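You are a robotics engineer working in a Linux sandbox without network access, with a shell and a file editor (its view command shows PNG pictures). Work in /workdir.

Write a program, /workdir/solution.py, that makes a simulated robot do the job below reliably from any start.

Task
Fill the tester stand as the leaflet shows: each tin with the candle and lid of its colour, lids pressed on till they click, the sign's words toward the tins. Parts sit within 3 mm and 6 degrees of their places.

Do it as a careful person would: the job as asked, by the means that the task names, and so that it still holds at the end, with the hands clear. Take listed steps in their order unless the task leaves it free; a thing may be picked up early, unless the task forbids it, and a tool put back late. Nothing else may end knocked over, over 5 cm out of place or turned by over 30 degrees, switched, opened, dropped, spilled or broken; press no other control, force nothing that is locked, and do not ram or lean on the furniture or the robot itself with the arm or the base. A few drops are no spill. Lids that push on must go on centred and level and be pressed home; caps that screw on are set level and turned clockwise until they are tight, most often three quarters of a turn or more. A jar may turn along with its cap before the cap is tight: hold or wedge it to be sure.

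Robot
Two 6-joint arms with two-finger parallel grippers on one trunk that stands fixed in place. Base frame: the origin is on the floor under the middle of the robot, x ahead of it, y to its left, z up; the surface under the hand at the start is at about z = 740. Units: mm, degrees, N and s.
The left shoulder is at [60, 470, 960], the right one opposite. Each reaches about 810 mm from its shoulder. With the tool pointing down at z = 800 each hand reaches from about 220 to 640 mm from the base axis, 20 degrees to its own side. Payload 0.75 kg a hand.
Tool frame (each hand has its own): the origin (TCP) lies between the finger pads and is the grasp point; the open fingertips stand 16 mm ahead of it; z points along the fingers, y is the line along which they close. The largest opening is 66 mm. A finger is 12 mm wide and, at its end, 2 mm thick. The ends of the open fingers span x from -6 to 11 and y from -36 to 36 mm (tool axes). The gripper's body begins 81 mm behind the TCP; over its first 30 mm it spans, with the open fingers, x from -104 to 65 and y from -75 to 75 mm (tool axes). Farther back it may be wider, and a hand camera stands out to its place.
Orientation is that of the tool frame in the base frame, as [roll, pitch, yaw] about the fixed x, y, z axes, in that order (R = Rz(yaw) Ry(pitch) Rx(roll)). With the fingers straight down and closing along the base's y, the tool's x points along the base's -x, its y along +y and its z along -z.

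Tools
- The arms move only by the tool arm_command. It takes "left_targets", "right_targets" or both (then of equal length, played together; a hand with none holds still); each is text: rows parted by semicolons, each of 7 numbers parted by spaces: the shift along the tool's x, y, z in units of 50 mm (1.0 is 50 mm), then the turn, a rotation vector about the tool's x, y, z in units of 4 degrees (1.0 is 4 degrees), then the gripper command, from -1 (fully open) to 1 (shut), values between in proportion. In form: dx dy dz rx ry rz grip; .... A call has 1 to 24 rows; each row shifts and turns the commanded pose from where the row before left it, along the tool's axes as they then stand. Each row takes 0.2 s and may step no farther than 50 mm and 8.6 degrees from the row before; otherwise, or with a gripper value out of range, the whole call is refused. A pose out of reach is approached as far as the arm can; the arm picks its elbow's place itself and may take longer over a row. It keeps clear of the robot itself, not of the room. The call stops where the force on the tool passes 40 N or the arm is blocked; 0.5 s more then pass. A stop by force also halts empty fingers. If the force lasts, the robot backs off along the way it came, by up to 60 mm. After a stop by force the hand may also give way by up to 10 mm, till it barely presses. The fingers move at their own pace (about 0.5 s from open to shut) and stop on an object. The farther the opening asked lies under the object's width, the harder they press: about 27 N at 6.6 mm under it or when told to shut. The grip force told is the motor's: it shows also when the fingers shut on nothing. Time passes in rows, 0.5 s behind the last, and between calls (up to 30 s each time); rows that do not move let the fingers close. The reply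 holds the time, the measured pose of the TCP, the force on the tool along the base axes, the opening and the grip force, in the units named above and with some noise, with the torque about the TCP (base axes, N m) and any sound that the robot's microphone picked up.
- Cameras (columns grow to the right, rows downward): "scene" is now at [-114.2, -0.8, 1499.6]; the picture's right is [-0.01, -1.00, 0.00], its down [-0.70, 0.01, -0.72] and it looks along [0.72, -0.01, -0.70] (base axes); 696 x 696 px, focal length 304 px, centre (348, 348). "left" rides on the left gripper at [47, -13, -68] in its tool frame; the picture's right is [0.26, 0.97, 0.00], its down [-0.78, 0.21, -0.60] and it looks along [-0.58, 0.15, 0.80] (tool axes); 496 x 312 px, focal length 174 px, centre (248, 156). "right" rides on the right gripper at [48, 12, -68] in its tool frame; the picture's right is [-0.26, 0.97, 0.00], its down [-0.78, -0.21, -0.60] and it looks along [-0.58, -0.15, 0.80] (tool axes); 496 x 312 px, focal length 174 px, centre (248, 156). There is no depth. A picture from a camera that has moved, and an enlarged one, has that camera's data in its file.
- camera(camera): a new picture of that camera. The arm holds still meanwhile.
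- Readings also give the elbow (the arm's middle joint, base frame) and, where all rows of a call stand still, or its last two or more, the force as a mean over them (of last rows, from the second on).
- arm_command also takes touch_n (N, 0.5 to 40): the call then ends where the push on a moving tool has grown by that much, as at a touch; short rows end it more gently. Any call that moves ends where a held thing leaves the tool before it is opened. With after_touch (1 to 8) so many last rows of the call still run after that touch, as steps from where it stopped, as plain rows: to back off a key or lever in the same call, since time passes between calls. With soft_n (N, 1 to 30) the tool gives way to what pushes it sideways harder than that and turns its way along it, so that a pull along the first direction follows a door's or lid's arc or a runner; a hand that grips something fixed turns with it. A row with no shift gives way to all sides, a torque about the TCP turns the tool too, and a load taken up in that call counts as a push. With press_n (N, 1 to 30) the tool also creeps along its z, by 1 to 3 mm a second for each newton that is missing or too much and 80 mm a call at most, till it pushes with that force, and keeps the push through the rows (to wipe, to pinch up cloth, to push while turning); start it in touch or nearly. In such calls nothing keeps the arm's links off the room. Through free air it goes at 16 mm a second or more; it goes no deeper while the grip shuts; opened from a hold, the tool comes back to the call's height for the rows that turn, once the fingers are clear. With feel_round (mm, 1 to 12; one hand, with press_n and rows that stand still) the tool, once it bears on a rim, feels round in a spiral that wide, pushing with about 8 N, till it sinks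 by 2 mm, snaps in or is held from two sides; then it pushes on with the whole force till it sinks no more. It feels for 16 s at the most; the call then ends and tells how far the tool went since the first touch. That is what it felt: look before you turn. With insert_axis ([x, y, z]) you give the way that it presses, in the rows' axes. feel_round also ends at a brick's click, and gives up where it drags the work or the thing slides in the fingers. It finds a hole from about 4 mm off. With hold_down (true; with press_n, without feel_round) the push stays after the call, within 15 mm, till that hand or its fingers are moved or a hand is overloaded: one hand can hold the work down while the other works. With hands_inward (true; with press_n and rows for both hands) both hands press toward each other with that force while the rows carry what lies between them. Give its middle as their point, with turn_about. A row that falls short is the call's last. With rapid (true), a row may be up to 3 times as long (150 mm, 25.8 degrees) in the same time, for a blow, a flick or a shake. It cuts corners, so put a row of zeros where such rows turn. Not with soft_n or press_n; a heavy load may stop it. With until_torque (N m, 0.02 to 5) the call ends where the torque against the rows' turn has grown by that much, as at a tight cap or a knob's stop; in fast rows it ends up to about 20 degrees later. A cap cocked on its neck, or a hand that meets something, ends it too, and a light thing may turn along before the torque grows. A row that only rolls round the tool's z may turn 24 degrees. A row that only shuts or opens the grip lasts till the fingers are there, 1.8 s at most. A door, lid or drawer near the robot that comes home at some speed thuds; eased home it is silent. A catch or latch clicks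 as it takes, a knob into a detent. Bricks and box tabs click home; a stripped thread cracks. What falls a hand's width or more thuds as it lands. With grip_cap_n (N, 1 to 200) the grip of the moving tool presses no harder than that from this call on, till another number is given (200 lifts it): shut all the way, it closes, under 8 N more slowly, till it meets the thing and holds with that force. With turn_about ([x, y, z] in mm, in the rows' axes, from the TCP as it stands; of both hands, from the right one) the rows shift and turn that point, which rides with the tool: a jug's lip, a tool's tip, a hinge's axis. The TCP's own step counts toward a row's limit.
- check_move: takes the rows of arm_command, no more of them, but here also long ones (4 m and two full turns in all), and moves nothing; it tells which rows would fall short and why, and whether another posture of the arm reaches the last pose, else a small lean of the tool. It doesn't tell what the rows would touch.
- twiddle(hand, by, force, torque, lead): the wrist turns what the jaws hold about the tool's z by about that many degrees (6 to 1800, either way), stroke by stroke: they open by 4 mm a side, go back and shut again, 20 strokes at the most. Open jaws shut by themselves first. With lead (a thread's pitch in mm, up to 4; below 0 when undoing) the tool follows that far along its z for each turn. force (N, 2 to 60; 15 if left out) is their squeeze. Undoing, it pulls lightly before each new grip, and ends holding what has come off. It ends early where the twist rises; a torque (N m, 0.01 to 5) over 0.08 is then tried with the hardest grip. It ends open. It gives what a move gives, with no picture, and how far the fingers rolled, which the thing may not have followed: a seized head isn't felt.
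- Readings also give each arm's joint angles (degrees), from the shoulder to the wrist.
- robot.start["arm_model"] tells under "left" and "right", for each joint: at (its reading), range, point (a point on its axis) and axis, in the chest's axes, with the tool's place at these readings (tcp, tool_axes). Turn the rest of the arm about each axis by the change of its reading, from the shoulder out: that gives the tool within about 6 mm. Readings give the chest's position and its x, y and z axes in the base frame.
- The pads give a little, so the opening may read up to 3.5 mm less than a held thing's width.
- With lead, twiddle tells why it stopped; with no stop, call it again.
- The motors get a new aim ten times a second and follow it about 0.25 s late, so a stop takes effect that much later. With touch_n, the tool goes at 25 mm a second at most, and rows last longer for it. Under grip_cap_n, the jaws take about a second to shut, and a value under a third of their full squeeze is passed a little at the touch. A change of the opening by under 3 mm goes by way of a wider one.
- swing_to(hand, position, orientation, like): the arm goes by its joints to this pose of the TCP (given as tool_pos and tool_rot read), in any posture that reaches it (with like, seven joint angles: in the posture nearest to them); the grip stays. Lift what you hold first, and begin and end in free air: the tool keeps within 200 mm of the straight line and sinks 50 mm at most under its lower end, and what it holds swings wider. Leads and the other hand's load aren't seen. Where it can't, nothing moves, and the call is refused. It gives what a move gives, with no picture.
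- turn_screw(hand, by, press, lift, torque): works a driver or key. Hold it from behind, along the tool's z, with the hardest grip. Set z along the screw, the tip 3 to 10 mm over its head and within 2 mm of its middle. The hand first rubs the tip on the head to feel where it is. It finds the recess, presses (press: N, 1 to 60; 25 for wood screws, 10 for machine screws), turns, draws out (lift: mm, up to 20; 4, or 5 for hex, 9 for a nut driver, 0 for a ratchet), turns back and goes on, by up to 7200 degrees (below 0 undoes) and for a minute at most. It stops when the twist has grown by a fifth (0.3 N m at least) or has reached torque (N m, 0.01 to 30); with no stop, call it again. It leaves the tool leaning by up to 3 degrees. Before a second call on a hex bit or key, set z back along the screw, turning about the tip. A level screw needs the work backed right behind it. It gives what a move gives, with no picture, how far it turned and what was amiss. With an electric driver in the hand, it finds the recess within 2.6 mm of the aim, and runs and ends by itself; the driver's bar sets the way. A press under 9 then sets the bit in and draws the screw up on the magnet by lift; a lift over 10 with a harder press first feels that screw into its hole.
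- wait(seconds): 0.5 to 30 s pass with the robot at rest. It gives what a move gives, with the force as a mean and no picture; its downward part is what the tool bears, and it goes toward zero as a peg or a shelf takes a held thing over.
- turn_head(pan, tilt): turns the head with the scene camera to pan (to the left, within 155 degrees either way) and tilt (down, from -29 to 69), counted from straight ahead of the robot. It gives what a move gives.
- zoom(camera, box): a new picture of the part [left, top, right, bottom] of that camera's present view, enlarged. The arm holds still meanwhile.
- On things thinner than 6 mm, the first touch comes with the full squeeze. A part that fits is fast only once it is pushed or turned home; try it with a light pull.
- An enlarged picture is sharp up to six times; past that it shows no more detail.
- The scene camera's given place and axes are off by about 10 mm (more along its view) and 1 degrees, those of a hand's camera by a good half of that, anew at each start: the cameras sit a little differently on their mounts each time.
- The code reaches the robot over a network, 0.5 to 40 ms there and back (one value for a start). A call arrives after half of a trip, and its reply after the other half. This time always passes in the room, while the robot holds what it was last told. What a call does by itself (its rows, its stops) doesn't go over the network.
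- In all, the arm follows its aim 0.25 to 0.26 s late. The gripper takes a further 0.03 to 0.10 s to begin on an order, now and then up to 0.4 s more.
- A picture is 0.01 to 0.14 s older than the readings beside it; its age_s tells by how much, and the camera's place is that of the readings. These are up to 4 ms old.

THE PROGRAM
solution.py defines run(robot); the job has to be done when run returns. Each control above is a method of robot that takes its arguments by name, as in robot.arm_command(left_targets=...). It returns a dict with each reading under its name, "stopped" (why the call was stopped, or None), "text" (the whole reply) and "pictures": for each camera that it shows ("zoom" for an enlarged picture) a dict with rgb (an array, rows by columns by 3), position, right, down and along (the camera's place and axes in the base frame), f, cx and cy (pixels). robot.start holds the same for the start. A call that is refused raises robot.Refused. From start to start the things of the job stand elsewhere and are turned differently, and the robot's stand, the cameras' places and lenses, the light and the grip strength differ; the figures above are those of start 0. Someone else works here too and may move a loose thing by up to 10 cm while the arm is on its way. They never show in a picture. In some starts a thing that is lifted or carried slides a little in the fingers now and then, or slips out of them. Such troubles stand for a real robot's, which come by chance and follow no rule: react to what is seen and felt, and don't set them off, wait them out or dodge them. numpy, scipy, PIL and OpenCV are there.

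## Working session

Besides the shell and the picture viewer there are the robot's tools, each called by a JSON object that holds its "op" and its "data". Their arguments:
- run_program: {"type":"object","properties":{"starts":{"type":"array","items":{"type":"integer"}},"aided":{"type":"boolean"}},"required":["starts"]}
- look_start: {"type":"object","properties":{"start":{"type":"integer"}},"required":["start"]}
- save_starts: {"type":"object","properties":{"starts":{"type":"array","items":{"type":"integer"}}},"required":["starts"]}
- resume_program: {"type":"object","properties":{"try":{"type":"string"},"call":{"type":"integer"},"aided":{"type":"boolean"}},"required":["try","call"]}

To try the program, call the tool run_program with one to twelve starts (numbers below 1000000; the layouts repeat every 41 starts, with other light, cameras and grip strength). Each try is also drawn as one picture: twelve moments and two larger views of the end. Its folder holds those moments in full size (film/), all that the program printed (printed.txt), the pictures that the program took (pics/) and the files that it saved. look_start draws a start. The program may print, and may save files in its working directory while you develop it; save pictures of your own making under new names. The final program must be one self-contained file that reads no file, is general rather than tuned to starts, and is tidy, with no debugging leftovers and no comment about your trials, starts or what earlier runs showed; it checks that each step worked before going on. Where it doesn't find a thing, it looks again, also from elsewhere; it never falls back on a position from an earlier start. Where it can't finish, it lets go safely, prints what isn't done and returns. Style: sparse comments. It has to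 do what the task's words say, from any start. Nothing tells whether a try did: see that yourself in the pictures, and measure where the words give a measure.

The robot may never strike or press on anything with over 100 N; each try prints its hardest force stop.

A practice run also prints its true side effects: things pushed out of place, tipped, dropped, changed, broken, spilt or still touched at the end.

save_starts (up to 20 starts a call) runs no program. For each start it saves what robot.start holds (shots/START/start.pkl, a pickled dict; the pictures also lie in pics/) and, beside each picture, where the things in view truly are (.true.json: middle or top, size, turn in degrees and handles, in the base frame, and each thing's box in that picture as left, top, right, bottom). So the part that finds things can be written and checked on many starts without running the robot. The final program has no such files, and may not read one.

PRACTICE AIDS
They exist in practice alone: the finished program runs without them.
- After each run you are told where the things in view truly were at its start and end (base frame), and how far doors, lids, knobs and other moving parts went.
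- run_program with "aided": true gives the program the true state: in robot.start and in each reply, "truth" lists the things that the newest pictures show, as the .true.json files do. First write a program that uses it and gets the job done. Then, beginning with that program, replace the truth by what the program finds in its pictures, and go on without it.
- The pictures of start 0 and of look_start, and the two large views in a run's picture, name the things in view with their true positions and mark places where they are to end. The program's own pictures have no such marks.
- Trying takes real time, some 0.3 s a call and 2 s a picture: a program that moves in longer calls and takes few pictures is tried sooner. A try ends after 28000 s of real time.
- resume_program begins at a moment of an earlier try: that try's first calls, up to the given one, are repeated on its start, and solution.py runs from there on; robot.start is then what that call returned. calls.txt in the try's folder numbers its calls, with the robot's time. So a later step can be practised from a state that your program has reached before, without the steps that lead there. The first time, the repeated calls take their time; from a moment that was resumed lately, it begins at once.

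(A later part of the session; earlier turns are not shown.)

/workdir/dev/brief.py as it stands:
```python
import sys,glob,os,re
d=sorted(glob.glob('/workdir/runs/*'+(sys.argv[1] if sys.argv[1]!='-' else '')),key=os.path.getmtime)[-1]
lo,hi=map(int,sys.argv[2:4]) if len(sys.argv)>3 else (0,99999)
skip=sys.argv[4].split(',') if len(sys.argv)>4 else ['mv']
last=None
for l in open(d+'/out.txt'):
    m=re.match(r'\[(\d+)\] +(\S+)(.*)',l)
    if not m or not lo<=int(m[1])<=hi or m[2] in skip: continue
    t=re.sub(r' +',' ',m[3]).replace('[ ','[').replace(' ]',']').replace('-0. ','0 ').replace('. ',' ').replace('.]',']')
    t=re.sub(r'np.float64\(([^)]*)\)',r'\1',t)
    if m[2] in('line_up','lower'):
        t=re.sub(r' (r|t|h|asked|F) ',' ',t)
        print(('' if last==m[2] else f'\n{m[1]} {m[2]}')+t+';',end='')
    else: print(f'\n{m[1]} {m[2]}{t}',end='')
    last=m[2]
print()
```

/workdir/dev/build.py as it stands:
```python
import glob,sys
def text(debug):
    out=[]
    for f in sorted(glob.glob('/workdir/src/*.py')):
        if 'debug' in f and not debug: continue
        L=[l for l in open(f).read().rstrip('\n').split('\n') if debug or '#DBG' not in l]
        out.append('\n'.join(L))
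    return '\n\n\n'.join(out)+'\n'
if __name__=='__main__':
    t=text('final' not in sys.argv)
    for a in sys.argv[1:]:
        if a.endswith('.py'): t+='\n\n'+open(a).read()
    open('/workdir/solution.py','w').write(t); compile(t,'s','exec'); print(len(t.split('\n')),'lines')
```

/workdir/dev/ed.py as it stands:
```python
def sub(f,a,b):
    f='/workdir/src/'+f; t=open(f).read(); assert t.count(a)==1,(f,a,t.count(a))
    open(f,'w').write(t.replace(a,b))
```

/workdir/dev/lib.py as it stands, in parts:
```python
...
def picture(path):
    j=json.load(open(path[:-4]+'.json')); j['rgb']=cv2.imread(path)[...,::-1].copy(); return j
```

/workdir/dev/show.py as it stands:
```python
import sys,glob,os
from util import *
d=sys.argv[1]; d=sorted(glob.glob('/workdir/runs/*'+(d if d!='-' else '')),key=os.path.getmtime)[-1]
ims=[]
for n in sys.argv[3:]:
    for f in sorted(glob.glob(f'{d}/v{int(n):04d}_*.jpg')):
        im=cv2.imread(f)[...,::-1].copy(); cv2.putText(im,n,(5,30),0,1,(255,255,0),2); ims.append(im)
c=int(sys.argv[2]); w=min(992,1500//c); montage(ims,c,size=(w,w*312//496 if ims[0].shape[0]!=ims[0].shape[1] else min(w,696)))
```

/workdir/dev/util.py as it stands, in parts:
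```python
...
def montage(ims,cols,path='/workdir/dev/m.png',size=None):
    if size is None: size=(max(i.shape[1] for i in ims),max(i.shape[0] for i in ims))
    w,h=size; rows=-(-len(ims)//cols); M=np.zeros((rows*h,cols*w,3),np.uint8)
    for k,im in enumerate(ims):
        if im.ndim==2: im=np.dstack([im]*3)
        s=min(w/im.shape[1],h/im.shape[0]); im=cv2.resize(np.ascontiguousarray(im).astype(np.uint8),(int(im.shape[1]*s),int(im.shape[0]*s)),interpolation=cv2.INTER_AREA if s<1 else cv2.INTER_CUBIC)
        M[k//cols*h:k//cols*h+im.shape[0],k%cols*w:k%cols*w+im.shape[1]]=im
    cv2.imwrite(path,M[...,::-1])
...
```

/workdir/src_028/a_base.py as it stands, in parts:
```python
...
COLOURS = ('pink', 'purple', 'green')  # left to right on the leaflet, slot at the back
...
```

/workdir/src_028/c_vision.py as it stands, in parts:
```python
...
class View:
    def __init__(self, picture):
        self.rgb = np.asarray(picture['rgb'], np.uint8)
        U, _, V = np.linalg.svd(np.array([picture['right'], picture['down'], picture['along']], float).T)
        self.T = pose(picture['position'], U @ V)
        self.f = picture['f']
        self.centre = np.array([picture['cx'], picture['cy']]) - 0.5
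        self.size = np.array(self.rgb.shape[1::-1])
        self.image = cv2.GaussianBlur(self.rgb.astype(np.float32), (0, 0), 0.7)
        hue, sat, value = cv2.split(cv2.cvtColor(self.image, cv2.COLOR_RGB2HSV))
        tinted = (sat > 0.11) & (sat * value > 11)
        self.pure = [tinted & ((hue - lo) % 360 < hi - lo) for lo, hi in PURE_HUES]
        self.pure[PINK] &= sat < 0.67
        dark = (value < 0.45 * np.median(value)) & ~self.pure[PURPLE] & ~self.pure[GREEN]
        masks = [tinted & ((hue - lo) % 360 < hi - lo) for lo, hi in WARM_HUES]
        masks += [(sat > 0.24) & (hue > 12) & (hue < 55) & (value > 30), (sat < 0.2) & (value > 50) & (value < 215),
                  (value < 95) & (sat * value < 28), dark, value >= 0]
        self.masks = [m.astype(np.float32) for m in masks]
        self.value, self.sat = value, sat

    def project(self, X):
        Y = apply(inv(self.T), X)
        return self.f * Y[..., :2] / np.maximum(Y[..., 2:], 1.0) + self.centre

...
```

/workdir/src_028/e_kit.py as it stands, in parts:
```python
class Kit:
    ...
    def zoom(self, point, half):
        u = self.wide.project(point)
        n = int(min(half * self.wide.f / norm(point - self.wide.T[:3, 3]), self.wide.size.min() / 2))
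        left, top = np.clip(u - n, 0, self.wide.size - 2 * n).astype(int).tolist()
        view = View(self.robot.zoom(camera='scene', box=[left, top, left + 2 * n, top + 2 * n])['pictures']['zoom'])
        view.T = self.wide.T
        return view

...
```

```bash
cd /workdir/dev; python3 st.py 029 30; grep -n "found" ../runs/029_start12/out.txt | head -12; cat t13.py lib.py util.py
```

```text
029_start8 364 calls; like [0.51, 0.51, 0.51] | 37 felt -0.5 -1.0 h0.0; 40 CHECK pink tin True [ 0.2 -1.4 1.9]; 136 CHECK pink candle True [2.6 2. 1.8]; 152 relay purple candle; 207 relay green candle
029_start12 336 calls; like [0.17, 0.17, 0.17] | 60 relay purple tin; 132 SCOUT pink candle; 136 inspect pink candle 0.2; 136 CHECK pink candle False [0. 0. 0.]; 143 found pink candle 0.32 [ 628. -565. 764.] 90; 143 SETBACK no hand can take the pink candle to its place; 164 relay purple candle; 319 SETBACK no hand can take the pink candle to its place
029_start13 363 calls; like [0.61, 0.61, 0.63] | 23 relay pink tin; 146 relay pink candle; 199 held[2 0.3 6 -0.6 -0.2 0.1]0.9; 230 held[4.2 -0 6.1 0 -0.3 -0]0.86
029_start14 328 calls; like [0.61, 0.64, 0.65] | 73 inspect green tin 0.09; 73 SETBACK the green tin is no longer where it was; 76 found green tin 0.84 [427. 440. 758.] 0; 89 look ['0', '0.0']; 145 SETBACK the stand is no longer where it was; 225 felt 2.0 -1.6 h1.2; 234 CHECK pink lid True [ 0.4 -1.6 1.7]; 263 felt 2.7 -0.5 h-0.4; 322 felt 0.5 -0.2 h-1.7
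029_start15 350 calls; like [0.56, 0.56, 0.56] | 240 felt 2.2 -1.1 h-1.2; 259 look ['0', '0.0']; 313 felt 2.5 -2.5 h-0.5; 316 CHECK sign True [ 4.2 -2.5 4.4]; 347 CHECK sign True [ 2.6 -2.9 4.3]
029_start17 407 calls; like [0.32, 0.65, 0.66] | 78 CHECK purple tin True [ 0.8 -2. 0.5]; 107 CHECK green tin True [ 0.9 -1.6 0.8]; 155 CHECK purple candle True [3.4 1.2 4.8]; 169 look ['0', '0.0']; 296 felt 3.2 -4.2 h6.9; 299 CHECK sign True [4.2 3.4 9.9]; 335 felt 4.5 3.0 h8.3; 338 CHECK sign True [3.4 2.6 9.4]; 371 felt 2.7 -3.7 h-4.4; 374 CHECK sign True [ 4.8 -3.1 4.2]; 401 felt 6.4 -5.6 h-2.8
029_start18 459 calls; like [0.62, 0.62, 0.62] | 13 inspect pink tin 0.0; 13 SETBACK the pink tin is no longer where it was; 17 found pink tin 0.64 [398. 81. 767.] 0; 69 relay purple tin; 250 felt 0.3 0.1 h2.8; 260 CHECK pink lid True [0.9 2. 7.7]; 272 SETBACK the pink lid has moved under the fingers; 277 CHECK pink lid True [2. 2.7 8.7]; 287 SETBACK the pink lid has moved under the fingers; 292 CHECK pink lid True [ 2.1 -0.5 0.4]; 292 PRESS pink lid; 306 CHECK pink lid True [ 0.8 -0.1 4.6]; 306 PRESS pink lid; 323 CHECK pink lid True [2.1 0.7 6.8]; 333 SETBACK the pink lid has moved under the fingers; 338 PRESS pink lid; 453 felt 1.9 0.6 h-0.7
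2:[4] found purple lid 0.9 [ 376. -188.  755.] 0
3:[4] found purple candle 0.87 [588. 138. 761.] 0
4:[4] found green lid 0.84 [ 385. -447.  752.] 14
5:[4] found pink lid 0.82 [ 345. -324.  755.] 17
6:[4] found green candle 0.82 [337.  55. 760.] 23
7:[4] found purple tin 0.77 [501. 303. 758.] 0
8:[4] found green tin 0.76 [413. -16. 767.] 0
9:[4] found sign 0.73 [ 426. -290.  786.] 0
10:[4] found pink tin 0.69 [504.  45. 767.] 0
261:[143] found pink candle 0.32 [ 628. -565.  764.] 90
from lib import *
import time,sys
class R: start=pickle.load(open('/workdir/shots/3/start.pkl','rb'))
def true_kit(s):
    K=Kit.__new__(Kit); W=true_world(s); TR=truth(s); K.board,K.stand,K.sign=W[:3]
    K.rounds={}
    for k in SIZES:
        for c in COLOURS:
            b=TR[c+' '+k]; p=Round(k,c,pose(b['centre'])); H=list(resting_poses(p,K.board,[])); p.T=H[-1 if b['tilt']>3 else 0][0]; K.rounds[k,c]=p
    K.parts=[*K.rounds.values(),K.sign]
    for p in K.parts: p.state=LOOSE
    K.holder=Block(K.sign.T, box_solid([-36, -12, -2], [36, 12, 14])); K.fixtures=[K.holder]
    return K
if __name__=='__main__':
  H=[Hand(R,'left'),Hand(R,'right')]
  for s in map(int,sys.argv[1:]) if sys.argv[1:] else range(31):
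    K=true_kit(s); out=[]; t0=time.time()
    for p in K.parts:
        goal,entry=K.place_of(p); o=''
        try:
            for i in range(3):
                P=Planner(K,H,p); h,a,b,place=P.first_leg(); place=goal if place is None else place; p.T=place
                o+=h.side[0].upper()+'%d'%round(angle(a[:3,2],-EZ))+('w' if p.kind=='sign' and width_across(p,a)>20 else '')+('(%.0f)'%P.total if i==0 else '')
                if place is goal: break
        except Setback: o='FAIL'; p.T=goal
        K.mark(p,SEATED,goal); out.append(o)
    print(s,' '.join(out),'%.0fs'%(time.time()-t0))
from util import *
import build
open('/workdir/dev/_all.py','w').write(build.text(True))
from _all import *
def overlay(view,fit,k=2,im=None):
    if im is None: im=cv2.resize(view.rgb,None,fx=k,fy=k,interpolation=cv2.INTER_CUBIC)
    if hasattr(fit,'E'):
      for u,g in zip((fit.E.u+.5)*k-.5,fit.good): cv2.circle(im,(int(round(u[0])),int(round(u[1]))),1,(0,255,255) if g else (255,0,0),-1)
    return im
def true_world(s):
    T=truth(s); out=[]
    b=T['grey kit board']; out.append(Board(pose([*b['centre'][:2],749],turn([0,0,b['yaw']]))))
    b=T['tester stand']; out.append(Stand(pose([*b['centre'][:2],749],turn([0,0,b['yaw']]))))
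    b=T['scent sign']; out.append(Sign(pose([*b['centre'][:2],751],turn([0,0,b['yaw']]))))
    for c in COLOURS:
        for k in SIZES:
            b=T[c+' '+k]
            if not b['tilt']: out.append(Round(k,c,pose([*b['centre'][:2],b['foot_top_z'][0]])))
    return out
def mkview(rgb,T,f,c):
    return View(dict(rgb=rgb,position=T[:3,3],right=T[:3,0],down=T[:3,1],along=T[:3,2],f=f,cx=c[0]+.5,cy=c[1]+.5))
def picture(path):
    j=json.load(open(path[:-4]+'.json')); j['rgb']=cv2.imread(path)[...,::-1].copy(); return j
import numpy as np, cv2, pickle, glob, json
np.set_printoptions(suppress=True,precision=2,linewidth=200)
def montage(ims,cols,path='/workdir/dev/m.png',size=None):
    if size is None: size=(max(i.shape[1] for i in ims),max(i.shape[0] for i in ims))
    w,h=size; rows=-(-len(ims)//cols); M=np.zeros((rows*h,cols*w,3),np.uint8)
    for k,im in enumerate(ims):
        if im.ndim==2: im=np.dstack([im]*3)
        s=min(w/im.shape[1],h/im.shape[0]); im=cv2.resize(np.ascontiguousarray(im).astype(np.uint8),(int(im.shape[1]*s),int(im.shape[0]*s)),interpolation=cv2.INTER_AREA if s<1 else cv2.INTER_CUBIC)
        M[k//cols*h:k//cols*h+im.shape[0],k%cols*w:k%cols*w+im.shape[1]]=im
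    cv2.imwrite(path,M[...,::-1])
import os
if os.path.exists('/workdir/dev/m.png'): os.remove('/workdir/dev/m.png')
def truth(s):
    T={}
    for c in ('scene','left','right'):
        for x in json.load(open(f'/workdir/shots/{s%41}/pics/000_{c}.true.json'))['things']: T[x['name'].replace(' tester','')]=x
    return T
def kept(d,tag):
    out=[]
    for p in sorted(glob.glob(f'/workdir/runs/{d}/{tag}.pkl')):
        with open(p,'rb') as f:
            while True:
                try: out.append(pickle.load(f))
                except EOFError: break
    return out
```

View /workdir/dev/m.png

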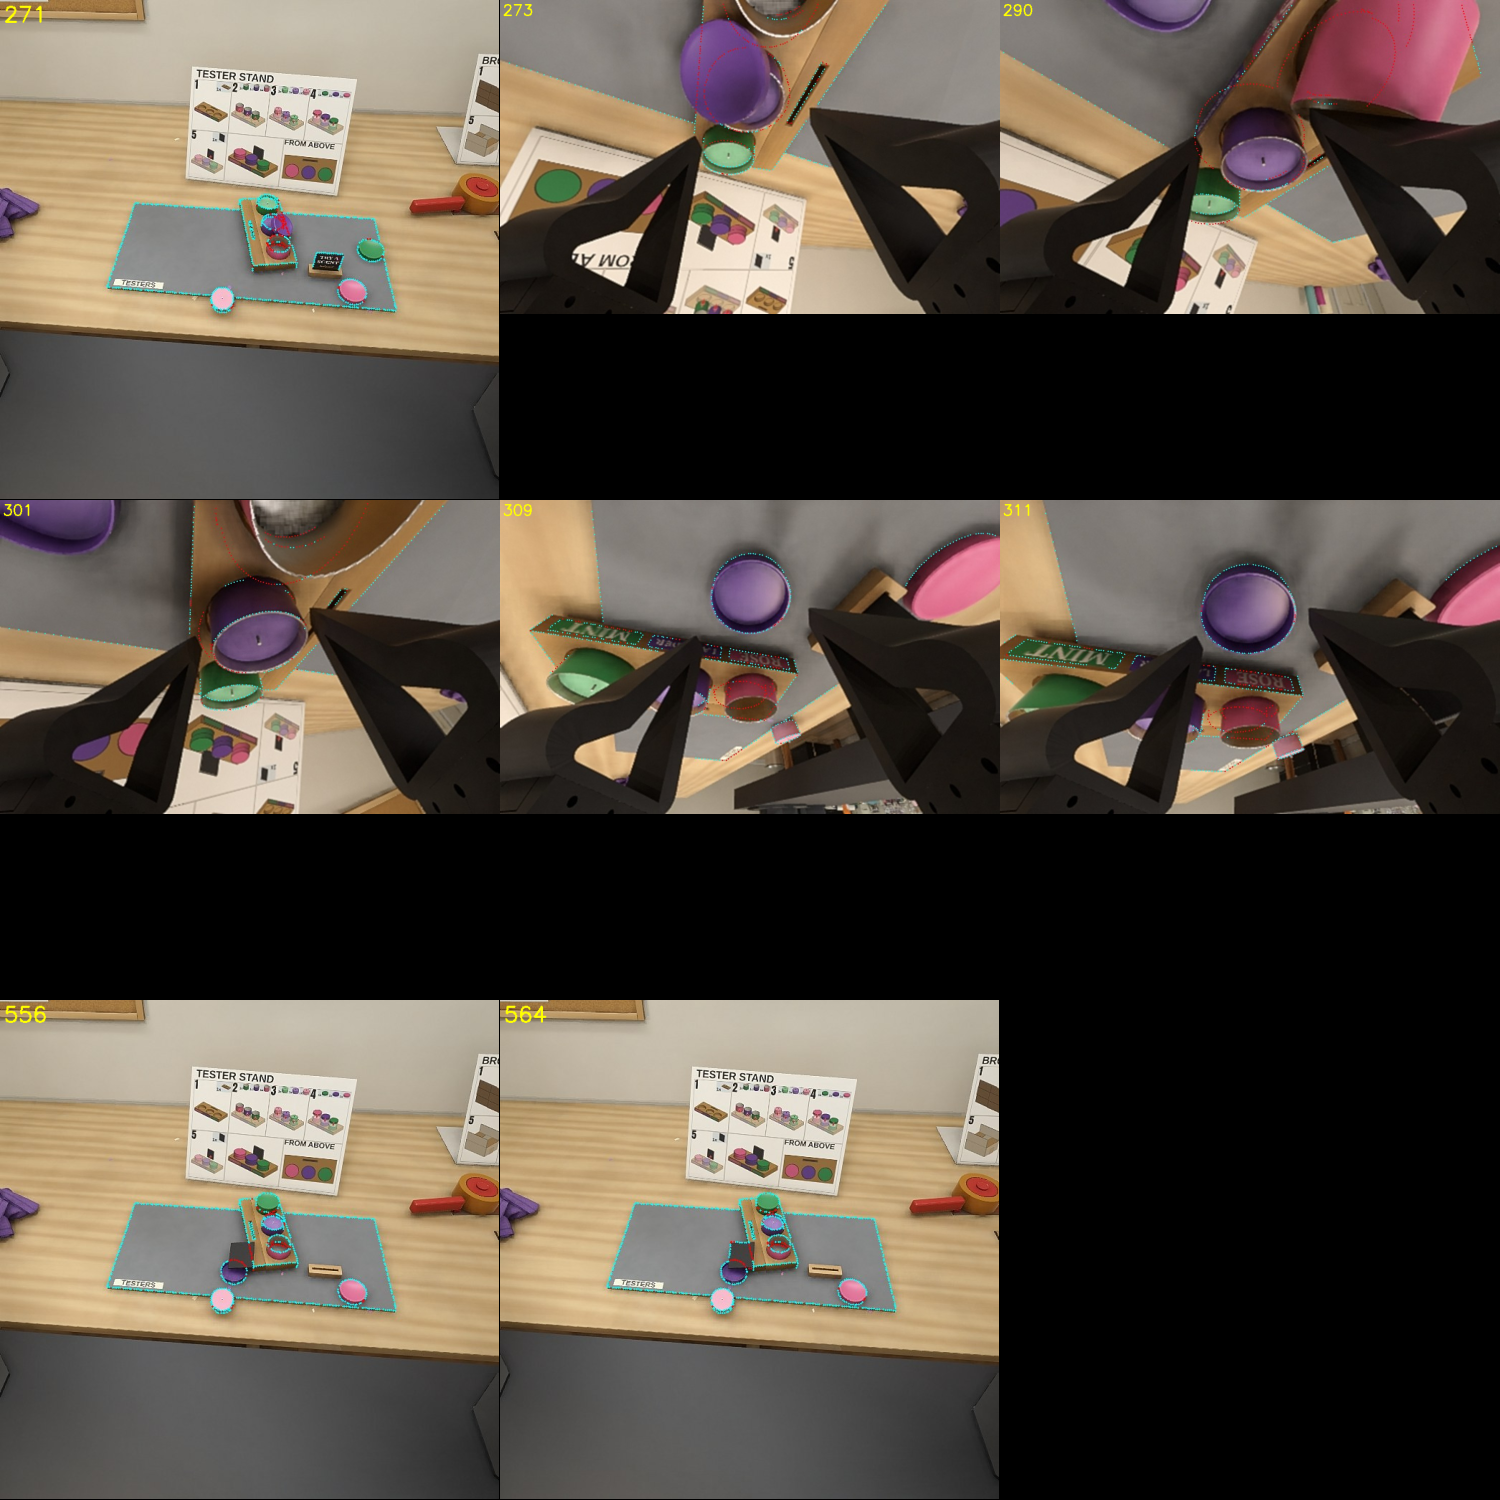

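```bash
cd /workdir/dev; ls ../runs/029_start12/pics | head -5; python3 - <<'E'
from lib import *
fs=sorted(glob.glob('../runs/029_start12/pics/*zoom.png'))
v=View(picture(fs[0])); 
u=v.project(np.array([297,178,760.])).astype(int); print(u, v.size)
c=v.rgb[u[1]-40:u[1]+40,u[0]-40:u[0]+40]
hsv=cv2.cvtColor(v.image,cv2.COLOR_RGB2HSV)
for dy in range(-18,20,4): print(dy,hsv[u[1]+dy,u[0]-4],v.rgb[u[1]+dy,u[0]-4])
ims=[v.rgb,c]+[cv2.imread(f)[...,::-1] for n in (139,141,143) for f in glob.glob(f'../runs/029_start12/v{n:04d}*')]
montage(ims,3,size=(500,400))
E
```

```text
000_left.json
000_left.png
000_right.json
000_right.png
000_scene.json
[164 479] [696 696]
-18 [ 31.41   0.26 246.63] [245 214 179]
-14 [303.14   0.04 254.99] [255 245 255]
-10 [304.51   0.04 254.6 ] [255 244 254]
-6 [300.05   0.05 254.4 ] [254 242 254]
-2 [310.85   0.07 252.12] [255 239 253]
2 [300.48   0.06 254.95] [255 239 255]
6 [299.55   0.06 254.99] [255 239 255]
10 [300.18   0.06 254.76] [255 239 255]
14 [341.76   0.16 242.11] [255 213 226]
18 [358.48   0.39 191.12] [190 115 116]
```

View /workdir/dev/m.png

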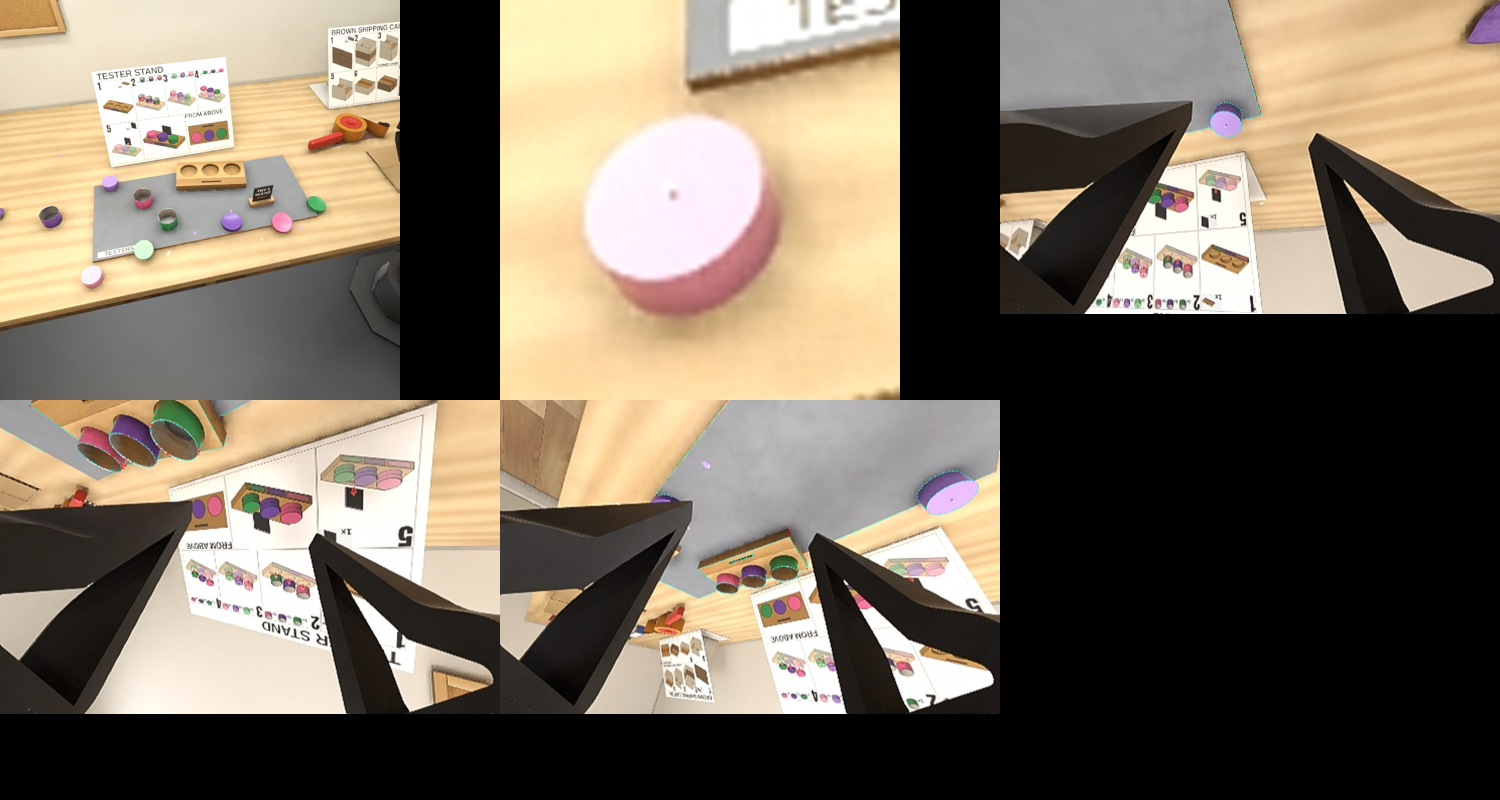

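{"op": "save_starts", "data": {"starts": [41,42,43,44,45,46,47,48,49,50,51,52,53,54,55,56,57,58,59,60]}}

```text
shots/41: start.pkl, pics/000_scene.true.json, pics/000_right.true.json, pics/000_left.true.json
shots/42: start.pkl, pics/000_scene.true.json, pics/000_right.true.json, pics/000_left.true.json
shots/43: start.pkl, pics/000_scene.true.json, pics/000_right.true.json, pics/000_left.true.json
shots/44: start.pkl, pics/000_scene.true.json, pics/000_right.true.json, pics/000_left.true.json
shots/45: start.pkl, pics/000_scene.true.json, pics/000_right.true.json, pics/000_left.true.json
shots/46: start.pkl, pics/000_scene.true.json, pics/000_right.true.json, pics/000_left.true.json
shots/47: start.pkl, pics/000_scene.true.json, pics/000_right.true.json, pics/000_left.true.json
shots/48: start.pkl, pics/000_scene.true.json, pics/000_right.true.json, pics/000_left.true.json
shots/49: start.pkl, pics/000_scene.true.json, pics/000_right.true.json, pics/000_left.true.json
shots/50: start.pkl, pics/000_scene.true.json, pics/000_right.true.json, pics/000_left.true.json
shots/51: start.pkl, pics/000_scene.true.json, pics/000_right.true.json, pics/000_left.true.json
shots/52: start.pkl, pics/000_scene.true.json, pics/000_right.true.json, pics/000_left.true.json
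shots/53: start.pkl, pics/000_scene.true.json, pics/000_right.true.json, pics/000_left.true.json
shots/54: start.pkl, pics/000_scene.true.json, pics/000_right.true.json, pics/000_left.true.json
shots/55: start.pkl, pics/000_scene.true.json, pics/000_right.true.json, pics/000_left.true.json
shots/56: start.pkl, pics/000_scene.true.json, pics/000_right.true.json, pics/000_left.true.json
shots/57: start.pkl, pics/000_scene.true.json, pics/000_right.true.json, pics/000_left.true.json
shots/58: start.pkl, pics/000_scene.true.json, pics/000_right.true.json, pics/000_left.true.json
shots/59: start.pkl, pics/000_scene.true.json, pics/000_right.true.json, pics/000_left.true.json
shots/60: start.pkl, pics/000_scene.true.json, pics/000_right.true.json, pics/000_left.true.json
```

{"op": "save_starts", "data": {"starts": [61,62,63,64,65,66,67,68,69,70,71,82,83,84,85,86,87,88,89,90]}}

```text
shots/61: start.pkl, pics/000_scene.true.json, pics/000_right.true.json, pics/000_left.true.json
shots/62: start.pkl, pics/000_scene.true.json, pics/000_right.true.json, pics/000_left.true.json
shots/63: start.pkl, pics/000_scene.true.json, pics/000_right.true.json, pics/000_left.true.json
shots/64: start.pkl, pics/000_scene.true.json, pics/000_right.true.json, pics/000_left.true.json
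shots/65: start.pkl, pics/000_scene.true.json, pics/000_right.true.json, pics/000_left.true.json
shots/66: start.pkl, pics/000_scene.true.json, pics/000_right.true.json, pics/000_left.true.json
shots/67: start.pkl, pics/000_scene.true.json, pics/000_right.true.json, pics/000_left.true.json
shots/68: start.pkl, pics/000_scene.true.json, pics/000_right.true.json, pics/000_left.true.json
shots/69: start.pkl, pics/000_scene.true.json, pics/000_right.true.json, pics/000_left.true.json
shots/70: start.pkl, pics/000_scene.true.json, pics/000_right.true.json, pics/000_left.true.json
shots/71: start.pkl, pics/000_scene.true.json, pics/000_right.true.json, pics/000_left.true.json
shots/82: start.pkl, pics/000_scene.true.json, pics/000_right.true.json, pics/000_left.true.json
shots/83: start.pkl, pics/000_scene.true.json, pics/000_right.true.json, pics/000_left.true.json
shots/84: start.pkl, pics/000_scene.true.json, pics/000_right.true.json, pics/000_left.true.json
shots/85: start.pkl, pics/000_scene.true.json, pics/000_right.true.json, pics/000_left.true.json
shots/86: start.pkl, pics/000_scene.true.json, pics/000_right.true.json, pics/000_left.true.json
shots/87: start.pkl, pics/000_scene.true.json, pics/000_right.true.json, pics/000_left.true.json
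shots/88: start.pkl, pics/000_scene.true.json, pics/000_right.true.json, pics/000_left.true.json
shots/89: start.pkl, pics/000_scene.true.json, pics/000_right.true.json, pics/000_left.true.json
shots/90: start.pkl, pics/000_scene.true.json, pics/000_right.true.json, pics/000_left.true.json
```

{"op": "save_starts", "data": {"starts": [91,92,93,94,95,96,97,98,99,100,101,102,103,104,105,106,107,108,109,110]}}

```text
shots/91: start.pkl, pics/000_scene.true.json, pics/000_right.true.json, pics/000_left.true.json
shots/92: start.pkl, pics/000_scene.true.json, pics/000_right.true.json, pics/000_left.true.json
shots/93: start.pkl, pics/000_scene.true.json, pics/000_right.true.json, pics/000_left.true.json
shots/94: start.pkl, pics/000_scene.true.json, pics/000_right.true.json, pics/000_left.true.json
shots/95: start.pkl, pics/000_scene.true.json, pics/000_right.true.json, pics/000_left.true.json
shots/96: start.pkl, pics/000_scene.true.json, pics/000_right.true.json, pics/000_left.true.json
shots/97: start.pkl, pics/000_scene.true.json, pics/000_right.true.json, pics/000_left.true.json
shots/98: start.pkl, pics/000_scene.true.json, pics/000_right.true.json, pics/000_left.true.json
shots/99: start.pkl, pics/000_scene.true.json, pics/000_right.true.json, pics/000_left.true.json
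shots/100: start.pkl, pics/000_scene.true.json, pics/000_right.true.json, pics/000_left.true.json
shots/101: start.pkl, pics/000_scene.true.json, pics/000_right.true.json, pics/000_left.true.json
shots/102: start.pkl, pics/000_scene.true.json, pics/000_right.true.json, pics/000_left.true.json
shots/103: start.pkl, pics/000_scene.true.json, pics/000_right.true.json, pics/000_left.true.json
shots/104: start.pkl, pics/000_scene.true.json, pics/000_right.true.json, pics/000_left.true.json
shots/105: start.pkl, pics/000_scene.true.json, pics/000_right.true.json, pics/000_left.true.json
shots/106: start.pkl, pics/000_scene.true.json, pics/000_right.true.json, pics/000_left.true.json
shots/107: start.pkl, pics/000_scene.true.json, pics/000_right.true.json, pics/000_left.true.json
shots/108: start.pkl, pics/000_scene.true.json, pics/000_right.true.json, pics/000_left.true.json
shots/109: start.pkl, pics/000_scene.true.json, pics/000_right.true.json, pics/000_left.true.json
shots/110: start.pkl, pics/000_scene.true.json, pics/000_right.true.json, pics/000_left.true.json
```

```bash
cd /workdir/dev; ls ../shots | wc -l; cat t19.py; python3 - <<'E'
from lib import *
rows=[]
for d in glob.glob('../shots/*'):
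  for cam in ('scene','left','right'):
    v=View(picture(f'{d}/pics/000_{cam}.png'))
    for t in json.load(open(f'{d}/pics/000_{cam}.true.json'))['things']:
        if 'tester candle' in t['name']:
            b=[x for k,x in t.items() if 'box' in k][0]; b=np.array(b,int)
            c=v.image[max(b[1],0):b[3],max(b[0],0):b[2]].reshape(-1,3)
            if len(c)<20: continue
            k=np.argsort(-c[:,2 if 'green' not in t['name'] else 1]+0.3*c[:,0])[len(c)//10]
            rows.append((t['name'].split()[0],c[k].round().astype(int).tolist(),d.split('/')[-1],cam))
for col in COLOURS:
    R=sorted([r for r in rows if r[0]==col],key=lambda r:-sum(r[1])); print(col,len(R),*[f'{r[1]}{r[2]}{r[3][0]}' for r in R[:14]+R[14::20]])
E
```

```text
91
from lib import *
import sys,time
class R:
    def __init__(s,d): s.d=d
    def camera(s,camera): return {'pictures':{'scene':picture(s.d+'/pics/003_scene.png')}}
    def zoom(s,camera,box): return {'pictures':{'zoom':picture(s.d+'/pics/004_zoom.png')}}
if __name__=='__main__':
  seen=set()
  for d in sorted(glob.glob('../runs/'+(sys.argv[1] if sys.argv[1:] else '')+'*'))[::-1]:
    s=int(d.split('start')[1])
    if s in seen or not os.path.exists(d+'/pics/004_zoom.png'): continue
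    seen.add(s); K=Kit(R(d)); TR=truth(s); G=true_world(s)[0].T@inv(K.board.T)
    print(d[8:],' '.join('LOST' if p.state==LOST else '%.2f/%.0f'%(p.merit,norm(apply(G,p.middle)-TR[p.name if p.colour else 'scent sign']['centre'])) for p in K.parts),'yaw %.0f'%turn_vector(inv(K.board.T)@K.sign.T)[2])Traceback (most recent call last):
  File "<stdin>", line 8, in <module>
IndexError: list index out of range
```

```bash
cd /workdir/dev; python3 - <<'E'
from lib import *
rows=[]
print(json.load(open(f'../shots/41/pics/000_scene.true.json'))['things'][2])
for d in glob.glob('../shots/*'):
  for cam in ('scene','left','right'):
    v=View(picture(f'{d}/pics/000_{cam}.png'))
    for t in json.load(open(f'{d}/pics/000_{cam}.true.json'))['things']:
        if 'tester candle' in t['name']:
            b=[x for k,x in t.items() if isinstance(x,list) and len(x)==4][0]; b=np.array(b,int)
            c=v.image[max(b[1],0):b[3],max(b[0],0):b[2]].reshape(-1,3)
            if len(c)<20: continue
            k=np.argsort(-c[:,2 if 'green' not in t['name'] else 1]+0.3*c[:,0])[len(c)//10]
            rows.append((t['name'].split()[0],c[k].round().astype(int).tolist(),d.split('/')[-1],cam))
for col in COLOURS:
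    R=sorted([r for r in rows if r[0]==col],key=lambda r:-sum(r[1])); print(col,len(R),*[f'{r[1]}{r[2]}{r[3][0]}'.replace(' ','') for r in R[:14]+R[14::20]])
E
```

```text
{'name': 'pink tester candle', 'centre': [408.0, 17.0, 764.0], 'size': [47.0, 47.0, 30.0], 'yaw': -32.0, 'tilt': 0, 'foot_top_z': [749.0, 779.0], 'box': [283, 306, 299, 323]}Traceback (most recent call last):
  File "<stdin>", line 9, in <module>
IndexError: list index out of range
```

```bash
cd /workdir/dev; cat > t22.py <<'E'
from lib import *
rows=[]
for d in glob.glob('../shots/*'):
  for cam in ('scene','left','right'):
    v=View(picture(f'{d}/pics/000_{cam}.png'))
    for t in json.load(open(f'{d}/pics/000_{cam}.true.json'))['things']:
        if 'tester candle' in t['name'] and 'box' in t:
            b=np.array(t['box'],int)
            c=v.image[max(b[1],0):b[3],max(b[0],0):b[2]].reshape(-1,3)
            if len(c)<20: continue
            k=np.argsort(-c[:,2 if 'green' not in t['name'] else 1]+0.3*c[:,0])[len(c)//10]
            rows.append((t['name'].split()[0],c[k].round().astype(int).tolist(),d.split('/')[-1],cam))
for col in COLOURS:
    R=sorted([r for r in rows if r[0]==col],key=lambda r:-sum(r[1])); print(col,len(R),*[f'{r[1]}{r[2]}{r[3][0]}'.replace(' ','') for r in R[:14]+R[14::20]])
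E
python3 t22.py
```

```text
pink 223 [255,236,254]12s [255,229,253]12l [255,232,244]82s [255,220,240]62s [255,219,236]18l [254,219,235]60l [254,217,233]91l [255,218,228]55l [254,216,229]57r [255,214,229]82l [255,216,226]65l [255,215,224]83r [255,211,228]101l [255,210,225]82r [255,210,223]102l [254,197,206]106l [254,190,204]20s [246,191,201]42r [254,182,192]22l [250,176,189]87s [237,173,192]66l [240,171,181]46l [237,167,177]15s [234,159,170]29s [213,140,148]70l
purple 207 [241,194,255]82s [241,190,253]60l [226,186,254]101l [227,183,255]12l [226,184,253]57r [229,190,243]65l [225,188,248]18l [219,182,255]108r [225,185,244]2r [221,181,252]12s [219,186,245]62s [216,184,247]25r [217,176,251]91l [223,182,235]67r [221,178,237]10r [206,168,221]93l [196,159,222]20s [200,155,211]110l [192,151,209]22l [175,152,209]84s [185,145,197]21l [177,141,194]92s [174,135,181]41l [159,126,175]58s
green 229 [215,255,216]60l [213,255,215]12s [197,255,217]11l [207,255,203]93l [206,254,204]82s [197,255,205]101l [196,255,205]12l [196,255,204]82r [198,254,201]57r [195,253,200]18l [190,254,200]11r [187,249,204]108r [202,245,189]26l [196,247,188]20r [189,242,198]101s [180,236,187]19s [181,229,175]83s [179,226,169]97l [170,220,167]21s [170,214,164]83l [160,216,163]3s [160,209,159]90s [152,208,155]107s [142,196,153]104s [139,184,135]107l
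```

```bash
cd /workdir/dev; python3 - <<'E'
from ed import sub
sub('c_vision.py',"""        hue, sat, value = cv2.split(cv2.cvtColor(self.image, cv2.COLOR_RGB2HSV))
""","""        red, green, blue = cv2.split(self.image)
        red = np.maximum(red, 1.4 * green * (red > 250) * (blue > green + 6))  # restores overexposed pink
        hue, sat, value = cv2.split(cv2.cvtColor(np.dstack([red, green, blue]), cv2.COLOR_RGB2HSV))
""")
E
python3 t19.py 029; python3 brief.py 029_start17 270 340 mv,like,survey; python3 show.py 029_start17 3 283 285 287 299 338 374
```

```text
029_start8 0.72/2 0.80/1 0.81/1 0.83/3 0.89/3 0.94/3 0.90/1 0.77/1 0.85/1 0.34/14 yaw -0
029_start18 0.61/2 0.73/1 0.81/1 0.87/3 0.89/3 0.87/3 0.95/0 0.74/1 0.87/1 0.78/1 yaw 2
029_start17 0.69/2 0.76/2 0.69/1 0.92/3 0.87/3 0.94/3 0.79/1 0.88/0 0.80/1 0.74/0 yaw 1
029_start15 0.80/1 0.68/1 0.85/1 0.89/3 0.91/3 0.83/3 0.73/5 0.87/1 0.97/2 0.77/0 yaw 1
029_start14 0.72/2 0.80/1 0.85/2 0.83/3 0.96/4 0.87/3 0.98/1 0.92/0 0.83/1 0.80/0 yaw 1
029_start13 0.78/1 0.80/1 0.79/1 0.89/4 0.90/3 0.89/3 0.78/1 0.76/1 0.87/2 0.77/0 yaw 0
029_start12 0.69/1 0.77/1 0.76/1 0.75/4 0.87/3 0.82/4 0.82/3 0.90/2 0.84/4 0.73/1 yaw 1

271 PICK sign right 24
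273 look r [-0.7 0.1 1.4 -0.1 -0.1 -0.1] 237 0.92 sign [0.6 -0.4 0 0 0 -0.7] 85 0.98
273 inspect sign [0 0.2 0 0 0 -0] [0.85, 0.8] z 751.0 tilt 0.0
275 look r [0 0.2 -0.2 0 0.1 -0] 237 0.89 sign [0 0.2 0 0 0 0.1] 92 0.97
275 inspect sign [0 0 0 0 0 0] [0.85, 0.8] z 751.0 tilt 0.0
275 line_up -0.1 -0.7 7.1; 0.3 0.2 0.2; 0.3 0.2 21.9; -0.5 0.4 15.1; -0.3 0.2 7.6; -0.1 0.3 0.4;
280 look r [0.4 0.4 -0.2 -0.1 0.1 -0] 200 0.87 sign [0.3 1 0 0 0 0.3] 82 0.81
280 inspect sign [0 0 0 0 0 -0] [0.79, 0.74] z 751.0 tilt 0.0
281 gripped 3.1 [-0.28 0 0.61]
283 held [-0.4 -0.1 0.1 -0.1 0.2 0.2] [0.79, 0.88, 0.87]
283 look r [0.3 0 0.1 0.1 0 -0.2] 68 1.0
283 PUT sign True
286 held [-1.1 -0.2 0.9 -0.4 1.4 -0.1] [0.8, 0.83, 0.83]
286 look r [-0.3 -0.1 -0.8 0 -0.2 -0.1] 235 0.88 stand [2.4 -0.4 0 0 0 0.1] 52 0.93
288 held [-0.1 0 0 0 0.1 -0.1] [0.79, 0.84, 0.8]
288 look r [0.6 0 -0.1 0 0 0] 189 0.75 stand [-0.8 -0.1 0 0 0 -0.1] 50 0.95
288 askew [-0.21 0.55 0.11]
288 line_up 0.4 -0.5 6.7; -0.3 -0.2 1.6; -1.3 -0.3 -2.1; -1.3 -0.3 -2.6; 0.7 0.4 -2.8; -0.6 -0.0 -3.5;
294 lower 2.5 -0.8 12.9 10.0 7.3;
296 !! {'the right tool went since the first touch': [2.2, -0.8, -6.1]}
296 felt [3.19 -4.22 -0] 6.914134617296071
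296 lowered 6.9 
299 look r [-0.3 -0.2 -0.3 -0.1 0 -0.1] 210 0.62 stand [-1 -2 0 0 0 -0.6] 44 0.98
299 inspect sign [3.8 -1.9 3.4 -6.9 7.1 0.5] [0.31, 0.74] z 762.4 tilt 9.9
299 CHECK sign True [4.2 3.4 9.9]
300 PICK sign right 35
302 look r [-0.8 -0.1 0.9 0.1 -0.1 -0] 283 0.83 sign [-1.7 -1 0 -0.6 1.5 1.6] 78 0.85
302 inspect sign [-1.3 -0.1 0 -0.1 1 -0.3] [0.79, 0.45, 0.1, 0.09, 0.07, 0.09] z 762.4 tilt 12.2
304 look r [0.4 -0.1 -0.6 0 -0.1 0.1] 305 0.84 sign [-2.8 -0.2 -0.1 0 2.4 -1] 91 0.89
304 inspect sign [-2.5 -0.3 -0.2 -0.1 1.9 -0.7] [0.85, 0.17, 0.09, 0.08, 0.03, 0.07] z 762.1 tilt 15.9
305 PICK sign right 40
307 look r [-0.5 -0.1 0.3 -0.1 0 0] 282 0.88 sign [-1.1 -0.2 -0.1 -0.2 -0.5 -0.2] 83 0.91
307 inspect sign [-0.4 0 -0.1 0 0.3 -0.1] [0.85, 0.35, 0.24, 0.16, 0.11, 0.19] z 762.0 tilt 15.8
309 look r [-0.1 -0.1 -0.6 0 -0.1 -0] 308 0.92 sign [-0.7 0 0 0 1.3 -0.3] 102 0.94
309 inspect sign [-0.8 -0.1 0 -0.1 0.7 -0.2] [0.85, 0.36, 0.11, 0.03, 0.08, 0.07] z 762.0 tilt 17.6
309 line_up -1.6 2.3 6.1; 1.2 8.4 -1.2; 0.1 0.6 -0.4; 0.1 0.6 21.3; -0.0 0.1 14.6; -0.1 -0.4 7.8; -0.3 -1.5 -0.5; -0.3 -1.6 -0.5; -0.1 -1.7 -0.2; 0.8 6.0 -0.5; 0.2 1.3 0.2;
319 look r [0.5 0.3 0.1 0 0.1 0.1] 243 0.77 sign [-0.9 0.2 0.1 0 0.1 -0.3] 100 0.96
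319 inspect sign [-0.4 0 0.1 0 0.4 -0.1] [0.85, 0.39, 0.1, 0.12, 0.14, 0.13] z 762.3 tilt 18.1
320 gripped 2.9 [1 0 0.13]
322 held [0.2 -0.6 -0.1 -0.1 -0.2 -0.3] [0.11, 0.93, 0.92]
322 look r [-0.1 -0.1 -0.3 0 -0.2 0] 229 0.94
322 PUT sign True
324 held [-0.2 0 0.1 0 0.3 0.2] [0.77, 0.81, 0.81]
324 look r [-0.3 0.4 -0.1 0 0 0.2] 264 0.88 stand [0.2 0.6 0 0 0 0] 52 0.84
326 held [0 0.1 0.1 -0.1 0.1 -0] [0.87, 0.93, 0.88]
326 look r [0 -0.2 -0.1 0 0.1 -0.1] 263 0.87 stand [0.2 -0.2 0 0 0 0.1] 46 0.84
326 askew [0.34 0.18 0.02]
326 line_up 1.4 5.6 9.7; 0.2 0.3 5.5; -0.9 -0.6 0.3; -0.8 -0.2 -1.7; 0.0 -0.0 -1.6;
331 lower -0.4 -0.1 11.1 11.9 0.4; 1.0 -0.3 9.4 7.6 1.8; 1.7 0.5 9.4 4.1 3.7;
335 !! {'the right tool went since the first touch': [-1.2, 5.0, -1.2]}
335 felt [4.53 3.04 -0] 8.294743547469267
335 lowered 8.3 
338 look r [-0.7 -0.6 0.3 0 0.1 -0.1] 266 0.77 stand [0.3 2.2 0 0 0 -0.3] 24 0.92
338 inspect sign [2.4 -2.4 2.6 -6.1 7.2 0.6] [0.08, 0.72] z 761.6 tilt 9.4
338 CHECK sign True [3.4 2.6 9.4]
339 PICK sign right 35
```

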